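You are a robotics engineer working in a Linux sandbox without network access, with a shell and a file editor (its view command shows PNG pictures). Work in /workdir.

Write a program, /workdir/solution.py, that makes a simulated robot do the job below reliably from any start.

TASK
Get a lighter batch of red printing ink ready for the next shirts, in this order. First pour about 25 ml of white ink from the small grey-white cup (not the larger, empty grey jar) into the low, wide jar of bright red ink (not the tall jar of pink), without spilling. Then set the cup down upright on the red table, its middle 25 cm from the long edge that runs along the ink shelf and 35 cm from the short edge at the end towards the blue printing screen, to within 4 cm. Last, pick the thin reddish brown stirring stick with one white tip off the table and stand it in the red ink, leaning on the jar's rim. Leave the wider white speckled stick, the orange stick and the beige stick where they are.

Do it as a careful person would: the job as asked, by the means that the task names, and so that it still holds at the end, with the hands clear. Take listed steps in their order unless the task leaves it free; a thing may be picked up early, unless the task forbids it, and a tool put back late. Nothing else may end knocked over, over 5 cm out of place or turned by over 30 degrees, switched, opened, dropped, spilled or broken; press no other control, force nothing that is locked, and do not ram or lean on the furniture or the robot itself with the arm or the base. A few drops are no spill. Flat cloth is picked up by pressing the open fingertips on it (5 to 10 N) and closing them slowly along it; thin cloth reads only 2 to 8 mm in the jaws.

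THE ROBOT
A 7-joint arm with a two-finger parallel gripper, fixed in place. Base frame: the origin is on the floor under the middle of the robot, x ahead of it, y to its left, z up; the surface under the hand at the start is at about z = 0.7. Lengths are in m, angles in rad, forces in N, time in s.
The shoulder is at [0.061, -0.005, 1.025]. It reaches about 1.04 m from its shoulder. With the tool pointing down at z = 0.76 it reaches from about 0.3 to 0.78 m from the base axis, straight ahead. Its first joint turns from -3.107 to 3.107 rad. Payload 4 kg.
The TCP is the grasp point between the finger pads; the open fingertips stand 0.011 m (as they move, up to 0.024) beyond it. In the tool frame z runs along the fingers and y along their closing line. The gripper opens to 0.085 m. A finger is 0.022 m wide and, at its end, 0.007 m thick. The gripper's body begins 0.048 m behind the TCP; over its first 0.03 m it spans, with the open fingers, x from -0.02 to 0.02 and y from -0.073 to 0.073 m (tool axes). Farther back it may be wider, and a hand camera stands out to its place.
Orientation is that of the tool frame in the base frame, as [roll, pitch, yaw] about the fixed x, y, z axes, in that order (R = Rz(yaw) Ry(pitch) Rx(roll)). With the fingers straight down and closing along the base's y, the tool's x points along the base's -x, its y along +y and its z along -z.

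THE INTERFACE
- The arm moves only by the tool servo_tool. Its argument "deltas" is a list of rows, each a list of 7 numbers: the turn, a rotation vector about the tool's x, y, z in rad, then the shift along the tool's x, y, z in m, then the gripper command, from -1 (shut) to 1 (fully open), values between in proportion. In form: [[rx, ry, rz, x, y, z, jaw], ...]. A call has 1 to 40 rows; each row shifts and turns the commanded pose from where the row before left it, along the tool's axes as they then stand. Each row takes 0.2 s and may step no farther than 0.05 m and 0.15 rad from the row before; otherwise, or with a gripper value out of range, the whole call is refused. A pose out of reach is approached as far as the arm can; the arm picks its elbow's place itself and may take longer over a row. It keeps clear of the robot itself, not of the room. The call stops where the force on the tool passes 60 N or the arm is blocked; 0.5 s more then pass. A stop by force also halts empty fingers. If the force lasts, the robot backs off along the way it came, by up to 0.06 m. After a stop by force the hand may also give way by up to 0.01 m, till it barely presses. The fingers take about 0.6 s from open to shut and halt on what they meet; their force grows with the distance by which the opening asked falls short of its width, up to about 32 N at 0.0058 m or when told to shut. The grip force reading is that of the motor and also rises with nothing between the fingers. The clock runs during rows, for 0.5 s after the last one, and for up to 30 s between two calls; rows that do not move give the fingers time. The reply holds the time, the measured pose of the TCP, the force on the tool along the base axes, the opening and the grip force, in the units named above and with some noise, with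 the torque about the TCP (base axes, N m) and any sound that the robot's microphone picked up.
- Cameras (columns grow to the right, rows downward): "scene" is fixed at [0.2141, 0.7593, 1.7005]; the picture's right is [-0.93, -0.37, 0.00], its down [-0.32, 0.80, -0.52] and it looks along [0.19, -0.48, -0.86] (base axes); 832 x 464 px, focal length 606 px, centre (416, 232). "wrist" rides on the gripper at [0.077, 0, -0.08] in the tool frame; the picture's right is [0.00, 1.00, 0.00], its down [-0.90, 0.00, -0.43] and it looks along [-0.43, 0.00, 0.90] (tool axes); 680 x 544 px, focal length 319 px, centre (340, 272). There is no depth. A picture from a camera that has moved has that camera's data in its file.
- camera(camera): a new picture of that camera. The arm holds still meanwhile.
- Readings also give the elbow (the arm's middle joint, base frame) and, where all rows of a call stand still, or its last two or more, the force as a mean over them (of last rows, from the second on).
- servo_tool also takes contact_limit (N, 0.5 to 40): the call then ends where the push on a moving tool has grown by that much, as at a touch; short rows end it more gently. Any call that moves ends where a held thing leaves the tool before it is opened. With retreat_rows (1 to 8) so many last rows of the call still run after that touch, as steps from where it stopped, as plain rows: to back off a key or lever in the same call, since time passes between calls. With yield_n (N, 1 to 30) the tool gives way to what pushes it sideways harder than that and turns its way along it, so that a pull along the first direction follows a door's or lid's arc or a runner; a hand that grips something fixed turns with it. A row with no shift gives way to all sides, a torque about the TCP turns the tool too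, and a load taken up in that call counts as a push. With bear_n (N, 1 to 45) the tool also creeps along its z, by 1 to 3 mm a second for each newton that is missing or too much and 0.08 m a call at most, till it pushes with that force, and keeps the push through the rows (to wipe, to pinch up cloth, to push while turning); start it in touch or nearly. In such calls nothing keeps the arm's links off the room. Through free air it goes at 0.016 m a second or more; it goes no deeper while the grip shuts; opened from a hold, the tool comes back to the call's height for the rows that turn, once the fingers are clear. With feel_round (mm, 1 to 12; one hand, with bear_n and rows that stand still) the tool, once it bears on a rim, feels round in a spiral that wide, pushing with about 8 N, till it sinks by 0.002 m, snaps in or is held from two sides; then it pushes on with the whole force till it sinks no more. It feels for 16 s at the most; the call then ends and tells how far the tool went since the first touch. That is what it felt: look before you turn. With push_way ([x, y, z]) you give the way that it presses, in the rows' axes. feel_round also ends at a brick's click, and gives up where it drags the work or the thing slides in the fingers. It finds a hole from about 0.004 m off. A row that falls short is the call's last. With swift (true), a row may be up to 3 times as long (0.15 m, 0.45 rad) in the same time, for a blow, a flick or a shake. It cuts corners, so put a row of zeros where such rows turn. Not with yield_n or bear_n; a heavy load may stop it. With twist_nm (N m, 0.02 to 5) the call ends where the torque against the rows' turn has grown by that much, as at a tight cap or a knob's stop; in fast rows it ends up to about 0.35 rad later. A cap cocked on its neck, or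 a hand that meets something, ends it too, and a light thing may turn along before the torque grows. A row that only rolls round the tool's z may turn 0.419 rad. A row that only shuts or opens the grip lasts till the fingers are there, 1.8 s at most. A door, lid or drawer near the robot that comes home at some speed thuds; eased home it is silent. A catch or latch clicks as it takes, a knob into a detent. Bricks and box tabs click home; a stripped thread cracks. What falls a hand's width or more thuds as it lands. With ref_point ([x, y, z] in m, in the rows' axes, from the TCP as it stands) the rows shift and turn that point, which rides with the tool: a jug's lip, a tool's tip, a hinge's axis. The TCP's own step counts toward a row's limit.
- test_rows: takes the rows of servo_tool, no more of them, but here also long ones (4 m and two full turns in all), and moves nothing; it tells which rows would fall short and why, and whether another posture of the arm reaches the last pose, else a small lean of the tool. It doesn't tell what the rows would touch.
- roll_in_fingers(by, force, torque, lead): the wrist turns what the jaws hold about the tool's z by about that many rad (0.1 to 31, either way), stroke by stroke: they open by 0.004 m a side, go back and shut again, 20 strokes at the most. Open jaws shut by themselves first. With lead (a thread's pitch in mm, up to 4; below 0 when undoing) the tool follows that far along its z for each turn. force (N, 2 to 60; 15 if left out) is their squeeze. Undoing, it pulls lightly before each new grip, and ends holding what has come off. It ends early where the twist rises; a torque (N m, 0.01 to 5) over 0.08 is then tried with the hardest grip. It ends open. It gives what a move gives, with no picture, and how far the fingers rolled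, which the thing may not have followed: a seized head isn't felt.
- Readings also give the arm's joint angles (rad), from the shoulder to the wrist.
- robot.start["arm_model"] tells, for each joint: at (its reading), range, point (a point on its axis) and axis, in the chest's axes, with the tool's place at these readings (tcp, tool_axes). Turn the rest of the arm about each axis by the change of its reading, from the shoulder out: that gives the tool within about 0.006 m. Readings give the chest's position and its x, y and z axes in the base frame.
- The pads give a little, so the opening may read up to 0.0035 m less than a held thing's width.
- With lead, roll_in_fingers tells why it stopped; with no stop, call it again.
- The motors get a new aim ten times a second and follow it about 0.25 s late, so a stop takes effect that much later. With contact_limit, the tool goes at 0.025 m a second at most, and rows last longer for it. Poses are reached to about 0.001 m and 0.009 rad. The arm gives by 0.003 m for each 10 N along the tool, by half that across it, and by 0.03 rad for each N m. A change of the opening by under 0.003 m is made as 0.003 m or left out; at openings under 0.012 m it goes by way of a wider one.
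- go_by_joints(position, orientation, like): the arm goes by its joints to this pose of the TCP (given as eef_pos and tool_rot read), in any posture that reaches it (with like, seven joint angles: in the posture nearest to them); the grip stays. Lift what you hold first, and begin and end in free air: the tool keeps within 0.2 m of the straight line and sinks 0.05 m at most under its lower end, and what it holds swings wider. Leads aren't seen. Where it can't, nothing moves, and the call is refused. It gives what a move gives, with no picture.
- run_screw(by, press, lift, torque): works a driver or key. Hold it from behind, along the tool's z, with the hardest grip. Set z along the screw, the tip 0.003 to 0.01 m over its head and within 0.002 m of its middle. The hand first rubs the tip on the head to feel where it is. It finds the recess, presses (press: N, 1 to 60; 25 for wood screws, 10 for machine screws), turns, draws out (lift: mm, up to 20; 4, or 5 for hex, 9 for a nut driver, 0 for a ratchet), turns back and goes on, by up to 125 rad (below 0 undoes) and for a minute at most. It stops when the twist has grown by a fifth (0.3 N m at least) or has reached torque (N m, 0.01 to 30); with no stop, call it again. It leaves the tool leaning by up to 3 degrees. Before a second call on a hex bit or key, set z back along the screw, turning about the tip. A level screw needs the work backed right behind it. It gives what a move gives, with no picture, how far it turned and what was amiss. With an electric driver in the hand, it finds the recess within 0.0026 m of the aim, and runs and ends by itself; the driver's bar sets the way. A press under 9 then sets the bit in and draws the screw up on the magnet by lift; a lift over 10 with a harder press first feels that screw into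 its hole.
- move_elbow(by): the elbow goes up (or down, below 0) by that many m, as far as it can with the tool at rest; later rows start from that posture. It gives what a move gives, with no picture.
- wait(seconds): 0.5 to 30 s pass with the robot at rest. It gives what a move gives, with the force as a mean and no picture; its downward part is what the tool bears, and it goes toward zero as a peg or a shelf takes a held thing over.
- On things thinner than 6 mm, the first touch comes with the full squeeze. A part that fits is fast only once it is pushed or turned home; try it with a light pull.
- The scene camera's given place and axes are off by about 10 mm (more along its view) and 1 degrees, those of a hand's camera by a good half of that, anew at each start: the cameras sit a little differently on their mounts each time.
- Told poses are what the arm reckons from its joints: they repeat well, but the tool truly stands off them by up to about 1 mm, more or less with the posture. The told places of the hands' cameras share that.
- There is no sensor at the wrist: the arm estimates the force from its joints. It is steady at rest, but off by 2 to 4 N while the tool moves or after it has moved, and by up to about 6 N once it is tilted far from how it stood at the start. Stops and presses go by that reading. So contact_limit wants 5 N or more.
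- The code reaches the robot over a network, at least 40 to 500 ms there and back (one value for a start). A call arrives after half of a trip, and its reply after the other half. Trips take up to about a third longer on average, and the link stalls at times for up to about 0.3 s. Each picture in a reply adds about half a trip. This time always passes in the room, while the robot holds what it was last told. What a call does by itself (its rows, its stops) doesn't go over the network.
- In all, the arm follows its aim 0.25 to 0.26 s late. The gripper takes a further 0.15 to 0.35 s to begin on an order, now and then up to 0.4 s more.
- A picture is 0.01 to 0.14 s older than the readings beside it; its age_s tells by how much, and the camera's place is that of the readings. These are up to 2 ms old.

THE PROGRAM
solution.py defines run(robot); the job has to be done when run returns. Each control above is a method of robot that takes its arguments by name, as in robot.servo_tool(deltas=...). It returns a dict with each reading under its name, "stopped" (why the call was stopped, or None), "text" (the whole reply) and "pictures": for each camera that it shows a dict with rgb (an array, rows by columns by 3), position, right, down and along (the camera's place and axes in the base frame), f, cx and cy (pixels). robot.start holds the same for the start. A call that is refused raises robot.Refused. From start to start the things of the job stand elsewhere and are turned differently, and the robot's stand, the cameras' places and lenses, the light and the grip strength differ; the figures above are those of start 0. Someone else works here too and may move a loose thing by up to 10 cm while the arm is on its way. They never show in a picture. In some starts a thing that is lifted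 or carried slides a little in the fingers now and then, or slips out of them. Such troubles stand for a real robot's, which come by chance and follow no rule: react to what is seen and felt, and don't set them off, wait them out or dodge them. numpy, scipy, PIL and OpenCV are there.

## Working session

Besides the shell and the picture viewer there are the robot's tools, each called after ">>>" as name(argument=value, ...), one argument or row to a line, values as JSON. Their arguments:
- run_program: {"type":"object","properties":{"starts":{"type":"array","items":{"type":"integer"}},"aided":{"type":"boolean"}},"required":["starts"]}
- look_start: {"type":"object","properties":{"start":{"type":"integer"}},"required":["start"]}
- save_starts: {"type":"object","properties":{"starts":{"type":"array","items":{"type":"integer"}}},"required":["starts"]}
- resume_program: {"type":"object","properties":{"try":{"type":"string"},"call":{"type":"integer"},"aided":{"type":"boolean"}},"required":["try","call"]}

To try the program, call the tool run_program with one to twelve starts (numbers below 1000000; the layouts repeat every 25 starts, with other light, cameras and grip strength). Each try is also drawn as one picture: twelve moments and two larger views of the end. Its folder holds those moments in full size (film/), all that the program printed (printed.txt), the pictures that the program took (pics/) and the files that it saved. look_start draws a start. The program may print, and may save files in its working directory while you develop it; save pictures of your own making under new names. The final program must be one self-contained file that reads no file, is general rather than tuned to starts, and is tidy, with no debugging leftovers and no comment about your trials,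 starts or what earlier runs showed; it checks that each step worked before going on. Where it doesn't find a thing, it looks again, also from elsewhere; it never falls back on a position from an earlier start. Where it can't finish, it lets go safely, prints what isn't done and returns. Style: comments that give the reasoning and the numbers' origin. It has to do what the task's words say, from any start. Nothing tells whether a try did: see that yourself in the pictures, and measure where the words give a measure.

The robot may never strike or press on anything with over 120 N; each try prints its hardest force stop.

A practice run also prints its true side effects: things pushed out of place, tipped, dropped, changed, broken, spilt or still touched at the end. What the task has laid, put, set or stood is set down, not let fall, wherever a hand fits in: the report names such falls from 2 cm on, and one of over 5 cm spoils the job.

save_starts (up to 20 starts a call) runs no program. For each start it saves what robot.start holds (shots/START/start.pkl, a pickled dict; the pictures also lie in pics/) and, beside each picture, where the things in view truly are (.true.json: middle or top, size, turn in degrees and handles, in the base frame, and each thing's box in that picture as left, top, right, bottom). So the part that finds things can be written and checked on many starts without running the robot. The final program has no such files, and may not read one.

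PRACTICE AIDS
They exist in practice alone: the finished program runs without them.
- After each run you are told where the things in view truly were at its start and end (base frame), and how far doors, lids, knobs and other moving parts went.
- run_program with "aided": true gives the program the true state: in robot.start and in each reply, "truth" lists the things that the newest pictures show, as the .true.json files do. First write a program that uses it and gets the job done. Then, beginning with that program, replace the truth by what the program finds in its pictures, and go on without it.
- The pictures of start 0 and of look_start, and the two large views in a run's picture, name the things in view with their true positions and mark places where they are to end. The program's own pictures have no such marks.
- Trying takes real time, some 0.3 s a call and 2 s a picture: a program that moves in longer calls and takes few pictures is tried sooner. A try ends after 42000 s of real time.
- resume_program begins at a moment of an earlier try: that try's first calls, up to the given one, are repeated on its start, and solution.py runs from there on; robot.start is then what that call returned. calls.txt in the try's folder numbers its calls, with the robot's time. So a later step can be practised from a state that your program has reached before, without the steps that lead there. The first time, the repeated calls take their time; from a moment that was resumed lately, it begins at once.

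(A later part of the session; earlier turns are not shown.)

View /workdir/v/m.png

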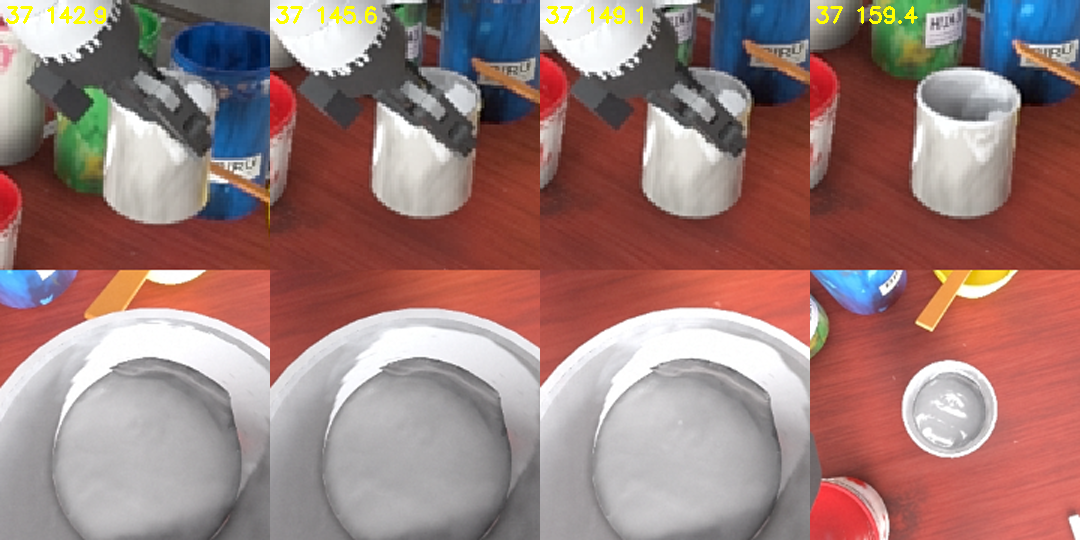

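```bash
cd /workdir && ls src dev && wc -l src/*.py && cat src/a_head.py src/b_view.py
```

```text
dev:
axis.py
base.py
c_sense_before_template.txt
cache.py
cuplevel.py
e1.py
e10.py
e11.py
e12.py
e13.py
e14.py
e15.py
e16.py
e2.py
e3.py
e4.py
e5.py
e6.py
e7.py
e8.py
e9.py
ed.py
newfind.py
off.py
old_c_sense.txt
old_e_job.txt
src_before_pour
vis0.py
wrap.py
x_cal.py
x_cycle.py
x_dose.py
x_drip.py
x_flow.py
x_jolt.py
x_rear.py
x_scale.py
x_slide.py
x_survey.py
x_tilt.py
x_watch.py
x_weigh.py
y_a.py

src:
a_head.py
b_view.py
c_sense.py
d_arm.py
e_job.py
  121 src/a_head.py
  308 src/b_view.py
  266 src/c_sense.py
  127 src/d_arm.py
  629 src/e_job.py
 1451 total
"""Pour 25 ml of white ink into the red ink, set the cup down, stand the stick in the jar.

All things are found with the hand camera. Its mounting error is solved for from several
views of the two rims, because the open jaws clear the cup by only 2 mm a side.
Lengths are in m, in the base frame, unless a name or comment says otherwise.
"""
from collections import namedtuple
from copy import copy
from functools import cached_property

import cv2
import numpy as np
from scipy import ndimage
from scipy.optimize import least_squares
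from scipy.spatial.transform import Rotation

rad = np.radians
UP = np.array([0.0, 0.0, 1.0])

# From the task's words.
TABLE_Z = 0.70
DOSE_ML = 25.0
FROM_SHELF_EDGE = 0.25
FROM_SCREEN_EDGE = 0.35

# The things' own measures: outer radius of the rim and its height over the table.
Vessel = namedtuple("Vessel", "name radius height")
CUP = Vessel("cup", 0.041, 0.094)
JAR = Vessel("red jar", 0.057, 0.085)
CUP_BORE = 0.0385          # inner radius
JAR_BORE = 0.053           # inner radius at the rim
JAR_FLOOR = 0.004          # inner floor over the table
CUP_DEPTH = 0.09           # inner floor under the rim
STICK_LENGTH = 0.215
STICK_TIP = 0.085          # length of its white part
STICK_WIDTH = 0.011
STICK_TIP_WIDTH = 0.0112   # with the paint
STICK_THICKNESS = 0.004
TABLE_TRIM = 0.012         # pale metal strip round the red top
TABLE_HANDLE = 0.013       # the carrying handle widens the outline at a short edge

Pose = namedtuple("Pose", "place axes")      # axes: a frame's x, y and z as columns


class Retry(Exception):
    """A step went wrong in a way that a fresh look and another go may mend."""


class GiveUp(Exception):
    """A step cannot be finished; the message says why."""


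def unit(vector):
    return vector / np.linalg.norm(vector)


def heading(angle):
    """Level unit vectors at these angles from the base's x."""
    return np.stack([np.cos(angle), np.sin(angle), np.zeros_like(angle, float)], -1)


def bearing(vector):
    return np.arctan2(vector[1], vector[0])


def wrap(angle):
    return (angle + np.pi) % (2 * np.pi) - np.pi


def at_height(point, z):
    return np.array([point[0], point[1], z])


def level_distance(a, b):
    return np.hypot(a[0] - b[0], a[1] - b[1])


def tool_axes(way, lean):
    """Tool axes with the camera's side towards `way`, the fingers swung that way by `lean`."""
    x = np.cos(lean) * heading(way) + np.sin(lean) * UP
    z = np.sin(lean) * heading(way) - np.cos(lean) * UP
    return np.column_stack([x, np.cross(z, x), z])


def way_of(tool):
    """The bearing of the camera's side, however the tool leans."""
    return bearing(tool.axes[:, 1]) + np.pi / 2


def turn(rotation_vector):
    return Rotation.from_rotvec(rotation_vector).as_matrix()


def tipped(towards, angle):
    """The turn that tips an upright thing over towards this bearing."""
    return turn(angle * heading(towards + np.pi / 2))


def shifted(pose, shift):
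    return Pose(pose.place + shift, pose.axes)


def raised(pose, z):
    return Pose(at_height(pose.place, max(pose.place[2], z)), pose.axes)


def relative(pose, frame):
    """`pose` as seen from `frame`."""
    return Pose((pose.place - frame.place) @ frame.axes, frame.axes.T @ pose.axes)


def between(poses, step, angle):
    """The path through these poses, after the first, in steps of at most this length and angle."""
    path = []
    for start, end in zip(poses, poses[1:]):
        shift = end.place - start.place
        twist = Rotation.from_matrix(end.axes @ start.axes.T).as_rotvec()
        count = int(max(np.linalg.norm(shift) / step, np.linalg.norm(twist) / angle) - 1e-6) + 1
        path += [Pose(start.place + share * shift, turn(share * twist) @ start.axes)
                 for share in np.arange(1, count + 1) / count]
    return path
# ---------------------------------------------------------------- pictures

class View:
    """One picture with its camera. `mount` is the camera's error (shift and turn in its own
    axes); hand views share one array, so a better estimate improves the earlier ones too."""

    def __init__(self, picture, mount):
        self.rgb = np.asarray(picture["rgb"], np.float32)
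        self.told_place = np.array(picture["position"], float)
        axes = np.column_stack([picture["right"], picture["down"], picture["along"]])
        self.told_axes = Rotation.from_matrix(axes).as_matrix()
        self.focal = picture["f"]
        self.middle = np.array([picture["cx"], picture["cy"]]) - 0.5
        self.mount = mount
        self.open = np.ones(self.rgb.shape[:2], np.float32)   # 0 where the hand is in the way

    def pose(self, mount=None):
        mount = self.mount if mount is None else mount
        return (self.told_place + self.told_axes @ mount[:3],
                self.told_axes @ Rotation.from_rotvec(mount[3:]).as_matrix())

    def seen_from(self, frame):
        """The same picture, with its camera's place given in this frame."""
        other = copy(self)
        other.told_place, other.told_axes = relative(Pose(self.told_place, self.told_axes), frame)
        return other

    def project(self, points):
        place, axes = self.pose()
        local = (points - place) @ axes
        return self.middle + self.focal * local[..., :2] / np.maximum(local[..., 2:], 1e-3)

    def rays(self, pixels, mount=None):
        place, axes = self.pose(mount)
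        flat = (pixels - self.middle) / self.focal
        return place, np.concatenate([flat, np.ones_like(flat[..., :1])], -1) @ axes.T

    def cast(self, pixels, z, mount=None):
        """Where these pixels' rays meet the level plane at height z."""
        place, rays = self.rays(pixels, mount)
        return place + rays * (z - place[2]) / np.minimum(rays[..., 2:], -1e-3)

    def sample(self, image, points):
        """The image at a two-dimensional array of points; 0 outside the picture."""
        pixels = np.clip(self.project(points), -9, 9999).astype(np.float32)
        return cv2.remap(image, pixels, None, cv2.INTER_LINEAR)

    def sees(self, points):
        return self.sample(self.open, points) > 0.99

    def hide(self, points):
        """Mark the outline of these points as covered."""
        pixels = np.clip(self.project(points), -3000, 3000).astype(np.int32)
        cv2.fillConvexPoly(self.open, cv2.convexHull(pixels), 0)

    @cached_property
    def tints(self):
        """Redness and yellowness as logarithms of colour ratios, which shade leaves alone."""
        red, green, blue = np.log(cv2.GaussianBlur(self.rgb, (0, 0), 0.7) + 1).transpose(2, 0, 1)
        return red - (green + blue) / 2, green - blue

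    def table_mask(self):
        # The red top has redness 0.6 to 1.25 (less in glare) and yellowness near 0.13 of that.
        # Red ink is far redder, pink has negative yellowness, wood and orange have much more.
        redness, yellowness = self.tints
        red = (redness > 0.35) & (redness < 1.45) & (self.rgb[..., 0] > 40)
        excess = yellowness - 0.13 * redness
        cast = np.median(np.append(excess[red & (abs(excess) < 0.15)], 0))     # of camera and light
        return (red & (excess > cast - 0.1) & (excess < cast + 0.2)).astype(np.float32)


def level_grid(middle, half, cell, z, axes=np.eye(3)):
    """Points of a level grid; its first index runs along axes[0], its second along axes[1]."""
    first, second = (np.arange(-h, h + cell / 2, cell) for h in np.broadcast_to(half, 2))
    return at_height(middle, z) + first[:, None, None] * axes[0] + second[None, :, None] * axes[1]


def disk(radius):
    return cv2.getStructuringElement(cv2.MORPH_ELLIPSE, (2 * radius + 1, 2 * radius + 1))


def correlate(image, kernel):
    return cv2.filter2D(image.astype(np.float32), -1, kernel.astype(np.float32),
                        borderType=cv2.BORDER_CONSTANT)


# ---------------------------------------------------------------- the table

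class Table:
    """The red top as a rectangle. axes[0] runs along it, axes[1] across it away from the robot."""

    def __init__(self, views):
        cell = 0.005
        grid = level_grid(np.zeros(2), 1.3, cell, TABLE_Z)
        red, outline = np.zeros((2, *grid.shape[:2]), bool)
        for view in views:
            # In one picture the trim parts the top from other reddish things, which are
            # narrower than 7 cm or cover less than 20 by 20 cm.
            mask = (view.sample(view.table_mask(), grid) > 0.5).astype(np.uint8)
            labels, _ = ndimage.label(cv2.morphologyEx(mask, cv2.MORPH_OPEN, disk(7)))
            top = (labels > 0) & (np.bincount(labels.ravel())[labels] * cell ** 2 > 0.04)
            red |= top
            outline |= top & ~ndimage.binary_erosion(top) & ndimage.binary_erosion(view.sees(grid), disk(3))
        if not red.any():
            raise Retry("the red table is not in view")
        points = grid[red]

        def sharpness(angle):
            """Seen along the table's edges, the outline's points pile up in narrow peaks."""
            offsets = grid[outline] @ heading(angle + np.array([0, np.pi / 2])).T
            piles = [np.histogram(each, np.arange(-2, 2, 0.001))[0].astype(float) for each in offsets.T]
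            return (ndimage.gaussian_filter1d(piles, 3, order=1) ** 2).sum()

        def spans(angle):
            low, high = np.percentile(points @ heading(angle + np.array([0, np.pi / 2])).T,
                                      [0.2, 99.8], axis=0)
            return low - TABLE_TRIM, high + TABLE_TRIM

        angle = max(rad(np.arange(0, 90, 0.25)), key=sharpness)
        low, high = spans(angle)
        if (high - low)[1] > (high - low)[0]:
            angle += np.pi / 2
        if points.mean(0) @ heading(angle + np.pi / 2) < 0:
            angle += np.pi
        low, high = spans(angle)
        self.axes = heading(angle + np.array([0, np.pi / 2]))
        self.middle = at_height((low + high) / 2 @ self.axes, TABLE_Z)
        self.half = (high - low) / 2
        self.direction = bearing(np.median(points, axis=0))

    def point(self, along, across):
        return self.middle + along * self.axes[0] + across * self.axes[1]

    def settle_edge(self, views, axis, side):
        """Move one edge to where red gives way to the pale trim; False if no view shows that."""
        outward, sideways = side * self.axes[axis], self.axes[1 - axis]
        cell, reach = 0.002, 0.12
        grid = level_grid(self.middle + self.half[axis] * outward,
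                          (reach, self.half[1 - axis] - 0.06), cell, TABLE_Z, (outward, sideways))
        steps = np.zeros(grid.shape[:2], bool)
        for view in views:
            red = view.sample(view.table_mask(), grid) > 0.5
            pale = view.sees(grid) & (view.sample(view.tints[0], grid) < 0.25)
            green = view.sample(view.rgb[..., 1], grid)
            steps[3:-2] |= red[:-5] & red[2:-3] & ~red[3:-2] & pale[5:] & (green[5:] > 1.3 * green[:-5])
        length = ndimage.maximum_filter1d(steps, 3, axis=0).sum(1) * cell
        if length.max() < 0.15:        # a jar's outline never runs straight for that long
            return False
        shift = length.argmax() * cell - reach + TABLE_TRIM
        self.half[axis] += shift / 2
        self.middle = self.middle + outward * shift / 2
        return True

    def screen_end(self, views):
        """+1 or -1: the end of axes[0] with the printing screen, a large even patch of sky
        blue (the blue jar is darker, the floor greyer, the rags are ragged); 0 if unseen."""
        best, end = 0, 0
        for view in views:
            redness, yellowness = view.tints
            green = cv2.GaussianBlur(view.rgb[..., 1], (0, 0), 1)
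            rough = cv2.blur(abs(green - cv2.GaussianBlur(green, (0, 0), 2)), (7, 7))
            blue = (redness < -0.17) & (redness > -0.8) & (yellowness < -0.02) & (yellowness > -0.4)
            blue = (blue & (green > 70) & (rough < 0.015 * green)).astype(np.uint8)
            labels, count = ndimage.label(cv2.morphologyEx(blue, cv2.MORPH_OPEN, disk(5)))
            for label in range(1, count + 1):
                pixels = np.argwhere(labels == label)[:, ::-1]
                along = (view.cast(pixels.mean(0), TABLE_Z) - self.middle) @ self.axes[0]
                if len(pixels) > max(best, 600) and abs(along) > self.half[0]:
                    best, end = len(pixels), int(np.sign(along))
        return end


# ---------------------------------------------------------------- rims

def rim_scores(view, vessel, grid, cell):
    """For each grid point, how well the vessel's mouth fits there (0 to 1), and the share of
    its rim that is in sight. It needs edges along a ring of its radius, and its colour inside."""
    patch = np.log(view.sample(view.rgb, grid) + 30)
    seen = cv2.erode(view.sees(grid).astype(np.uint8), disk(1))
    first, second = (ndimage.gaussian_filter(patch, (1, 1, 0), order=order)
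                     for order in ((1, 0, 0), (0, 1, 0)))
    # Doubling the edge's angle makes light-to-dark and dark-to-light count alike.
    twice = ((first + 1j * second) ** 2).sum(-1) / ((first ** 2 + second ** 2).sum(-1) + 0.03 ** 2)
    reach = int(vessel.radius / cell) + 3
    steps = np.arange(-reach, reach + 1) * cell
    offsets = steps[:, None] + 1j * steps[None]
    ring = np.exp(-0.5 * ((abs(offsets) - vessel.radius) / 0.0015) ** 2)
    ring /= ring.sum()
    share = correlate(seen, ring)
    edges = (correlate(twice.real * seen, ring * np.cos(2 * np.angle(offsets)))
             + correlate(twice.imag * seen, ring * np.sin(2 * np.angle(offsets))))

    inside = abs(offsets) < vessel.radius - 0.004

    def part(colour):
        return (correlate(view.sample(colour.astype(np.float32), grid) * seen, inside)
                / (correlate(seen, inside) + 1))

    redness, yellowness = view.tints
    if vessel is CUP:
        colour = part((abs(redness) < 0.2) & (abs(yellowness) < 0.15) & (view.rgb[..., 1] > 45)) ** 2
    else:
        # Glare and white ink may bleach much of the red ink. The jar's inner wall has a
        # redness over 2.1, which nothing in the pink jar reaches.
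        red = yellowness < 0.12
        colour = (np.minimum(part(red & (redness > 1.2)) / 0.35, 1)
                  * np.minimum(0.4 + part(red & (redness > 2.1)) / 0.1, 1))
    return np.clip(edges, 0, 1) / np.maximum(share, 0.5) * colour, share


def rim_candidates(views, vessel, middle, half, axes=np.eye(3)):
    """Likely places of the rim's middle, best first. Only at its true height do views agree."""
    cell = 0.002
    grid = level_grid(middle, np.add(half, vessel.radius), cell, TABLE_Z + vessel.height, axes)
    total, weight = 0, 0.3
    for view in views:
        score, share = rim_scores(view, vessel, grid, cell)
        # Until the camera's mounting error is known, views may disagree by about 1 cm.
        slack = disk(5 if len(views) > 1 else 0)
        total, weight = total + cv2.dilate(score, slack) * (share > 0.6), weight + (share > 0.6)
    score = cv2.GaussianBlur((total / weight).astype(np.float32), (0, 0), 2 if len(views) > 1 else 0.5)
    peaks = np.argwhere((score == ndimage.maximum_filter(score, 41)) & (score > 0.15))
    return [(score[i, j], grid[i, j]) for i, j in sorted(peaks, key=lambda p: -score[tuple(p)])[:3]]


def rim_contrast(view, vessel):
    """An image in which the rim is brighter than whatever lies behind it."""
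    red, green, blue = view.rgb.transpose(2, 0, 1)
    return (green + blue) / 2 if vessel is CUP else red - green / 2


def strongest_fall(view, image, points):
    """Along each row of points, the pixel where the image falls most steeply, and how steeply."""
    fall = -ndimage.gaussian_filter1d(view.sample(image, points), 3, axis=1, order=1)
    index = fall.argmax(1)
    rows = np.arange(len(points))
    return view.project(points[rows, index]), fall[rows, index]


Rim = namedtuple("Rim", "view pixels middle radius")


def trace_rim(view, vessel, guess):
    """Fit the rim's outer edge near `guess`, at its height; None if no clean circle is there."""
    circle = np.array([guess[0], guess[1], vessel.radius])
    for width in (0.006, 0.003):
        middle = at_height(circle, guess[2])
        outward = heading(rad(np.arange(0, 360, 3.0)))
        # Where the camera looks at the outer wall, the rim has no clean outline.
        outward = outward[outward @ (view.pose()[0] - middle) < vessel.radius + 0.01]
        points = middle + (circle[2] + np.linspace(-width, width, 61))[:, None] * outward[:, None]
        points = points[view.sees(points).all(1)]
        if len(points) < 35:
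            return None
        pixels, _ = strongest_fall(view, rim_contrast(view, vessel), points)
        found = view.cast(pixels, guess[2])[:, :2]

        def misses(c):
            return np.append(np.linalg.norm(found - c[:2], axis=1) - c[2], c[2] - vessel.radius)

        circle = least_squares(misses, circle, loss="cauchy", f_scale=0.0005).x
    good = abs(misses(circle)[:-1]) < 0.0008
    if good.mean() < 0.6 or abs(circle[2] / vessel.radius - 1) > 0.1:
        return None
    return Rim(view, pixels[good], at_height(circle, guess[2]), circle[2])


def find_rim(view, vessel, near, half=0.13):
    """The rim within `half` of `near`; the default covers a thing that was moved by 10 cm."""
    for score, place in rim_candidates([view], vessel, near, half):
        rim = trace_rim(view, vessel, at_height(place, near[2])) if score > 0.25 else None
        if rim:
            return rim
    return None


def solve_mount(sightings):
    """The hand camera's mounting error, from each vessel's rims as seen from several sides.
    Returns it, and for each vessel its rim's middle and the median miss of each sighting."""
    def misses(x):
        return {vessel: [np.linalg.norm((rim.view.cast(rim.pixels, c[2], x[:6]) - c[:3])[:, :2], axis=1) - c[3]
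                         for rim in rims]
                for (vessel, rims), c in zip(sightings.items(), x[6:].reshape(-1, 4))}

    start = np.concatenate([np.zeros(6)] + [[*rims[-1].middle[:2], TABLE_Z + vessel.height, vessel.radius]
                                            for vessel, rims in sightings.items()])
    # The told error is some 6 mm and 0.6 degrees; an edge point is good to about 0.4 mm.
    spread = np.array([0.006] * 3 + [0.012] * 3 + [1, 1, 0.0003, 0.001] * len(sightings))
    x = least_squares(lambda x: np.concatenate(sum(misses(x).values(), []) + [0.0004 * (x - start) / spread]),
                      start, loss="soft_l1", f_scale=0.0004, x_scale=0.001).x
    return (x[:6], dict(zip(sightings, x[6:].reshape(-1, 4)[:, :3])),
            {vessel: [np.median(abs(m)) for m in each] for vessel, each in misses(x).items()})


def hide_hand(view, place, axes, opening):
    """Mark the fingers and the palm in a hand view, from the gripper's told measures."""
    def box(half_x, ys, z):
        return [(x, y, z) for x in (-half_x, half_x) for y in ys]

    tip = 0.026 - 0.15 * opening
    parts = [box(0.023, (-0.075, 0.075), -0.046) + box(0.023, (-0.075, 0.075), -0.06)]
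    for side in (-1, 1):
        parts.append(box(0.013, side * (opening / 2 + np.array([-0.002, 0.01])), tip)
                     + box(0.021, side * (opening / 2 + np.array([-0.008, 0.035])), -0.04))
    for part in parts:
        view.hide(place + np.array(part) @ axes.T)
```

```bash
cd /workdir && cat src/c_sense.py
```

```text
# ---------------------------------------------------------------- the held cup and its ink

# A cup that is held at a tilt for DRAIN_TIME keeps a certain volume, however full it was. That
# is 110 ml at `tilt`, and 1 ml less for each `per_ml` more. Plain geometry gives 63 degrees
# and 0.16; ink heaps up behind the lip, the more so if it is a paste that films the wall.
Ink = namedtuple("Ink", "tilt per_ml")
PASTE = Ink(rad(76.8), rad(0.227))
RUNNY = Ink(rad(70.5), rad(0.17))
DRAIN_TIME = 10.0
ML_PER_DEPTH = 1e6 * np.pi * CUP_BORE ** 2
RING_DEPTH = 0.086         # the dark ring round the bare floor begins this far under the rim


def circle_through(view, pixels, radius, middle, free=np.eye(3)):
    """Move a level circle's middle along the `free` directions until most of these pixels lie
    on it. Returns the middle and the share of the pixels that do."""
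    def misses(shift):
        trial = middle + shift @ free
        return np.linalg.norm((view.cast(pixels, trial[2]) - trial)[:, :2], axis=1) - radius

    shift = np.zeros(len(free))
    for slack in (0.001, 0.0002):
        shift = least_squares(misses, shift, loss="cauchy", f_scale=slack, x_scale=0.001).x
    return middle + shift @ free, np.mean(abs(misses(shift)) < 0.0004)


def held_rim(view, up):
    """The middle of the rim, in a view from the cup's reckoned frame; None if unclear. The palm
    hides its rear, and ink its lowest part. It has a strong outer edge and a faint inner one."""
    image = np.log(cv2.GaussianBlur(view.rgb, (0, 0), 0.7) + 30)
    outward = heading(rad(np.arange(-140, 141, 3.0)))
    outward = outward[outward @ up > -0.8]
    middles = np.mgrid[-16:17, -4:5, -32:9:2].reshape(3, -1).T * 0.0005
    score = 0
    for radius, contrast in ((CUP.radius, 0.4), (CUP_BORE, 0.1)):
        inside, outside = (view.sample(image, middles[:, None] + (radius + offset) * outward)
                           for offset in (-0.0006, 0.0006))
        score += np.tanh(np.linalg.norm(outside - inside, axis=-1) / contrast).mean(1)
    middle = middles[score.argmax()]
    points = middle + (CUP.radius + np.linspace(-0.0015, 0.0015, 31))[:, None] * outward[:, None]
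    slope = ndimage.gaussian_filter1d(view.sample(view.rgb, points), 3, axis=1, order=1)
    edge = points[np.arange(len(points)), np.linalg.norm(slope, axis=-1).argmax(1)]
    middle, fit = circle_through(view, view.project(edge), CUP.radius, middle)
    return middle if fit > 0.5 else None


def wall_ends(view, rim, bearings):
    """Going down the cup's inner wall at these bearings: the pixels of the first sharp edge, and
    whether the picture turns brighter there. Shading changes slowly, so a median takes it out."""
    outward, deep = heading(bearings), rim - 0.06 * UP
    start = view.cast(view.project(rim + CUP_BORE * outward - 0.025 * UP), deep[2])
    steps = (deep + 0.02 * outward - start) / 240
    points = start[:, None] + np.arange(240)[:, None] * steps[:, None]
    image = view.sample(cv2.GaussianBlur(view.rgb.mean(-1), (0, 0), 0.8), points)
    slope = np.gradient(ndimage.gaussian_filter(image, 1.5), axis=1) / (image + 20)
    slope = (slope - ndimage.median_filter(slope, (1, 41))) / np.linalg.norm(steps, axis=1)[:, None]
    edges = (abs(slope) == ndimage.maximum_filter1d(abs(slope), 7)) & (abs(slope) > 60)     # 6 % a mm
    first = np.arange(len(edges)), edges.argmax(1)
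    return view.project(points[first]), slope[first][edges.any(1)] > 0


def ink_level(view, rim, up):
    """The middle of the ink's surface in the upright cup, and its ml; Nones if unclear."""
    pixels, _ = wall_ends(view, rim, rad(np.arange(0, 360, 1.0)))
    middle, fit = circle_through(view, pixels, CUP_BORE, rim - 0.06 * UP)
    return (middle, ML_PER_DEPTH * (CUP_DEPTH - rim[2] + middle[2])) if fit > 0.6 else (None, None)


def ink_mark(view, rim, up, fill):
    """The middle of a circle on the tipped cup's upper wall, and the kind of ink. A paste leaves
    a bright film up to its old level; runny ink bares a dark ring round the floor."""
    pixels, brighter = wall_ends(view, rim, bearing(up) + rad(np.arange(-45, 46, 1.0)))
    ink = PASTE if 2 * brighter.sum() > len(brighter) else RUNNY
    depth = CUP_DEPTH - fill / ML_PER_DEPTH if ink is PASTE else RING_DEPTH
    middle, fit = circle_through(view, pixels, CUP_BORE, rim - depth * UP, np.eye(3)[:1])
    return (middle, ink) if fit > 0.3 else (None, None)


def seat_of_cup(view, cup, inner_circle):
    """The held cup's true frame, from its reckoned one, and what else `inner_circle` tells.
    The rim gives its place; a circle deep inside, how far it has swung between the pads."""
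    for _ in range(3):
        local, up = view.seen_from(cup), UP @ cup.axes
        rim = held_rim(local, up)
        if rim is None:
            return None, None
        inner, finding = inner_circle(local, rim, up)
        swing = 0 if inner is None else np.arctan2(inner[0] - rim[0], rim[2] - inner[2])
        cup = Pose(cup.place + cup.axes @ rim, cup.axes @ turn([0, -swing, 0]))
        if abs(swing) < rad(0.5):
            break
    return cup, finding


def ink_runs_over(view, cup):
    """Whether pale ink bulges over the tipped cup's lip, along a third of its lowest 60 degrees."""
    outward = heading(bearing(-UP @ cup.axes) + rad(np.arange(-30, 31, 1.0))) @ cup.axes.T
    return np.mean(view.sample(view.tints[0], cup.place + (CUP.radius + 0.0015) * outward[None]) < 0.45) > 1 / 3


def white_share(view, rim):
    """How much of the jar's mouth shows white ink. Red ink has a redness near 2, white near 0."""
    grid = level_grid(rim, JAR_BORE, 0.001, rim[2])
    mouth = (np.linalg.norm(grid - rim, axis=-1) < JAR_BORE - 0.008) & view.sees(grid)
    return (mouth & (view.sample(view.tints[0], grid) < 1)).sum() / (mouth.sum() + 1)


def jar_match(view, rim):
    """How well the jar's mouth fits this place, where too little of it is in sight for a circle:
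    the share of ink red just inside the rim, less that just outside. The table is less red."""
    outward = heading(rad(np.arange(0, 360, 3.0)))
    rings = rim + np.array([JAR_BORE - 0.005, JAR.radius + 0.008])[:, None, None] * outward
    seen = view.sees(rings)
    inside, outside = ((view.sample(view.tints[0], rings) > 1.3) & seen).sum(1) / (seen.sum(1) + 1)
    return inside - outside


# ---------------------------------------------------------------- the stick

# Foot near the far wall, shaft on the near rim: 0.12 m of the stick lie inside the jar, which
# is more than half, so it rests. The grip has to be outside of the jar.
STICK_FOOT = 0.036
STICK_SLOPE = np.arctan2(JAR.height - JAR_FLOOR, STICK_FOOT + JAR_BORE)
STICK_GRIP = 0.16          # from the end of the white tip
STICK_PIVOT = STICK_GRIP + 0.011       # it sags about the pads' rear edge


def strip_contrast(view, starts, ends):
    """For each strip from start to end, how much more green it reflects than its two sides
    (a log ratio), and its redness. The reddish brown wood is twice as green as the table."""
    starts, ends = np.atleast_2d(starts, ends)
    points = starts[:, None] + np.linspace(0, 1, 25)[:, None] * (ends - starts)[:, None]
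    across = np.cross(ends - starts, UP)[:, None]
    across *= STICK_WIDTH / np.linalg.norm(across, axis=-1, keepdims=True)
    green = np.log(cv2.GaussianBlur(view.rgb[..., 1], (0, 0), 0.7) + 10)
    left, inner_left, inner_right, right = (view.sample(green, points + share * across)
                                            for share in (-0.85, -0.12, 0.12, 0.85))
    contrast = np.minimum(inner_left, inner_right) - np.maximum(left, right)
    return (np.median(contrast * view.sees(points), axis=1),
            np.median(view.sample(view.tints[0], points), axis=1))


def looks_brown(contrast, redness):
    return (contrast > 0.12) & (redness > 0.3) & (redness < 1.1)


def find_stick(view, table):
    """The stick lying on the table, as a frame at the end of its white tip with x pointing out
    of that end; None if unseen. On its face or on its edge, it is a strip that is greener than
    the table: brown wood, and then a tip that is white, or redder after a dip in the ink."""
    cell = 0.002
    grid = level_grid(table.middle, table.half + 0.02, cell, TABLE_Z + STICK_THICKNESS, table.axes)
    green, redness, yellowness = (view.sample(image, grid) for image in (view.rgb[..., 1], *view.tints))
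    strip = (cv2.morphologyEx(np.log(green + 10), cv2.MORPH_TOPHAT, disk(5)) > 0.2) & view.sees(grid)
    pale = redness < 0.22
    # The orange stick is too yellow for wood; the blurred edge of a pale thing only looks like it.
    wood = 1.0 * (strip & (yellowness < 0.4) & ~ndimage.binary_dilation(pale, disk(2)))
    tip = (strip & pale & (green > 100)) + wood * (0.7 + 0.1 * redness)
    borders = np.argwhere(strip & ndimage.binary_dilation(wood, disk(3)))
    aheads = heading(rad(np.arange(0, 360, 2.0)))[:, :2]

    def share(image, ahead, start, end):
        spots = borders[:, None] + np.linspace(start, end, 16)[:, None] * ahead / cell
        return ndimage.map_coordinates(image, spots.T, order=1).mean(0)

    scores = np.array([share(wood, ahead, -0.009, STICK_TIP - STICK_LENGTH)
                       + share(tip, ahead, cell, STICK_TIP - cell) for ahead in aheads])
    if scores.max(initial=0) < 1.65:       # of 2; an inked tip scores 0.2 less, other things under 1.6
        return None
    # The stick is several cells wide, so its axis is the mean of the fits that are nearly best.
    best = np.unravel_index(scores.argmax(), scores.shape)
    weights = (np.maximum(scores - scores.max() + 0.15, 0) * (aheads @ aheads[best[0]] > 0.9)[:, None]
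               * (np.linalg.norm(borders - borders[best[1]], axis=1) < 10))
    way = bearing(weights.sum(1) @ aheads @ table.axes)
    border = grid[0, 0] + cell * np.average(borders, 0, weights.sum(0)) @ table.axes
    return Pose(at_height(border + STICK_TIP * heading(way), TABLE_Z), turn(way * UP))


def stick_lies_at(view, stick):
    """Whether the stick lies within about 7 mm of this frame, judged by the piece that the
    camera sees from just over the grip: where the brown wood turns white."""
    ahead = stick.axes[:, 0]
    marks = (stick.place - STICK_TIP * ahead + STICK_THICKNESS * UP
             + np.linspace(-0.005, 0.005, 11)[:, None] * stick.axes[:, 1])
    brown = looks_brown(*strip_contrast(view, marks - 0.003 * ahead, marks - 0.011 * ahead))
    contrast, redness = strip_contrast(view, marks + 0.003 * ahead, marks + 0.011 * ahead)
    return bool((brown & (contrast > 0.5) & (redness < 0.22)).any())


def stick_sag(view):
    """How far the held stick has pivoted down between the pads, in a view from its reckoned frame;
    0 if unclear. Its white part looks the narrower, the farther it has sunk from the camera."""
    cell, marks = 0.0001, np.array([0.013 - STICK_TIP, 0])
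    green = view.sample(view.rgb[..., 1], level_grid(marks, (0.007, 0.01), cell, STICK_THICKNESS))
    slope = ndimage.gaussian_filter1d(green, 5, axis=1, order=1)
    low, width, high = np.percentile(slope.argmin(1) - slope.argmax(1), [25, 50, 75]) * cell
    if high - low > 0.0006 or not 0.7 < width / STICK_TIP_WIDTH < 1.15:
        return 0.0
    sunk = (view.pose()[0][2] - STICK_THICKNESS) * (STICK_TIP_WIDTH / width - 1)
    return np.arctan2(sunk, marks[0] + STICK_PIVOT)


def stick_leans_in(view, rim, way):
    """Whether the stick, its foot towards `way`, rises from the ink, covers the jar's red wall and
    goes on over the rim. Beside it there may be glare inside, and anything at all outside."""
    side, skew = (a.ravel() for a in np.meshgrid(way + np.pi + rad(np.arange(-30, 31, 1.0)),
                                                 rad(np.arange(-30, 31, 2.0))))
    rest = rim + JAR_BORE * heading(side) + STICK_THICKNESS * UP
    rising = np.cos(STICK_SLOPE) * heading(side + skew) + np.sin(STICK_SLOPE) * UP
    inside, on_wall, outside = (strip_contrast(view, rest + start * rising, rest + end * rising)
                                for start, end in ((-0.03, -0.01), (-0.008, 0.002), (0.005, 0.06)))
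    return bool((looks_brown(1, inside[1]) & looks_brown(*on_wall)
                 & looks_brown(abs(outside[0]), outside[1])).any())


# ---------------------------------------------------------------- free space

class Room:
    """How far points are from the things on the table. A spot is free if some picture shows
    the red top behind it."""

    CELL = 0.01
    TALLEST = 0.25

    def __init__(self, table, views, left_out):
        flat = level_grid(table.middle, table.half + 0.15, self.CELL, TABLE_Z, table.axes)
        levels = np.arange(45)
        spots = flat.reshape(-1, 1, 3) + self.CELL * levels[:, None] * UP
        free = np.tile(levels * self.CELL >= self.TALLEST, (len(spots), 1))
        for view in views:
            red = cv2.medianBlur((view.table_mask() > 0).astype(np.uint8), 5)
            margin = view.sample(cv2.distanceTransform(red, cv2.DIST_L2, 3), spots)
            place, axes = view.pose()
            free |= margin * ((spots - place) @ axes[:, 2]) / view.focal > self.CELL / 2
        taken = ~free.reshape(*flat.shape[:2], -1)
        for middle, radius in left_out:
            taken[np.linalg.norm((flat - middle)[..., :2], axis=-1) < radius + 0.02] = False
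        offsets = (flat - table.middle) @ table.axes.T
        taken &= (abs(offsets) < table.half - 0.02).all(-1)[..., None]

        # No picture clears the space right over a thing's middle, so each thing gets the
        # height of the lowest quarter of its columns. Jars widen by a cell on the way up.
        columns = np.logical_and.accumulate(taken, axis=2).sum(2)
        things, count = ndimage.label(ndimage.binary_opening(columns > 0, disk(2)))
        tops = np.array([0] + [np.percentile(columns[things == n], 25) for n in range(1, count + 1)])
        solid = levels < ndimage.grey_dilation(tops[things], size=3)[..., None]

        # Sticks lean up to 7 cm out of jars; they hang together with them, lower than 15 cm.
        tall = solid[..., 8]
        near = ndimage.binary_dilation(tall, disk(7))[..., None] & (levels > 5) & (levels < 15)
        solid = ndimage.binary_propagation(solid & tall[..., None], np.ones((3, 3, 3)), taken & near) | solid
        solid[offsets[..., 1] > table.half[1]] = True        # the shelf's side
        self.distance = ndimage.distance_transform_edt(~solid) * self.CELL
        self.corner, self.axes = flat[0, 0], np.vstack([table.axes, UP])

    def gap(self, points):
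        cells = (points - self.corner) @ self.axes.T / self.CELL
        return ndimage.map_coordinates(self.distance, np.moveaxis(cells, -1, 0), order=1,
                                       mode="nearest")


def vessel_gap(points, vessel, rim):
    beside = np.linalg.norm((points - rim)[..., :2], axis=-1) - vessel.radius
    return np.hypot(np.maximum(beside, 0), np.maximum(points[..., 2] - rim[2], 0))
```

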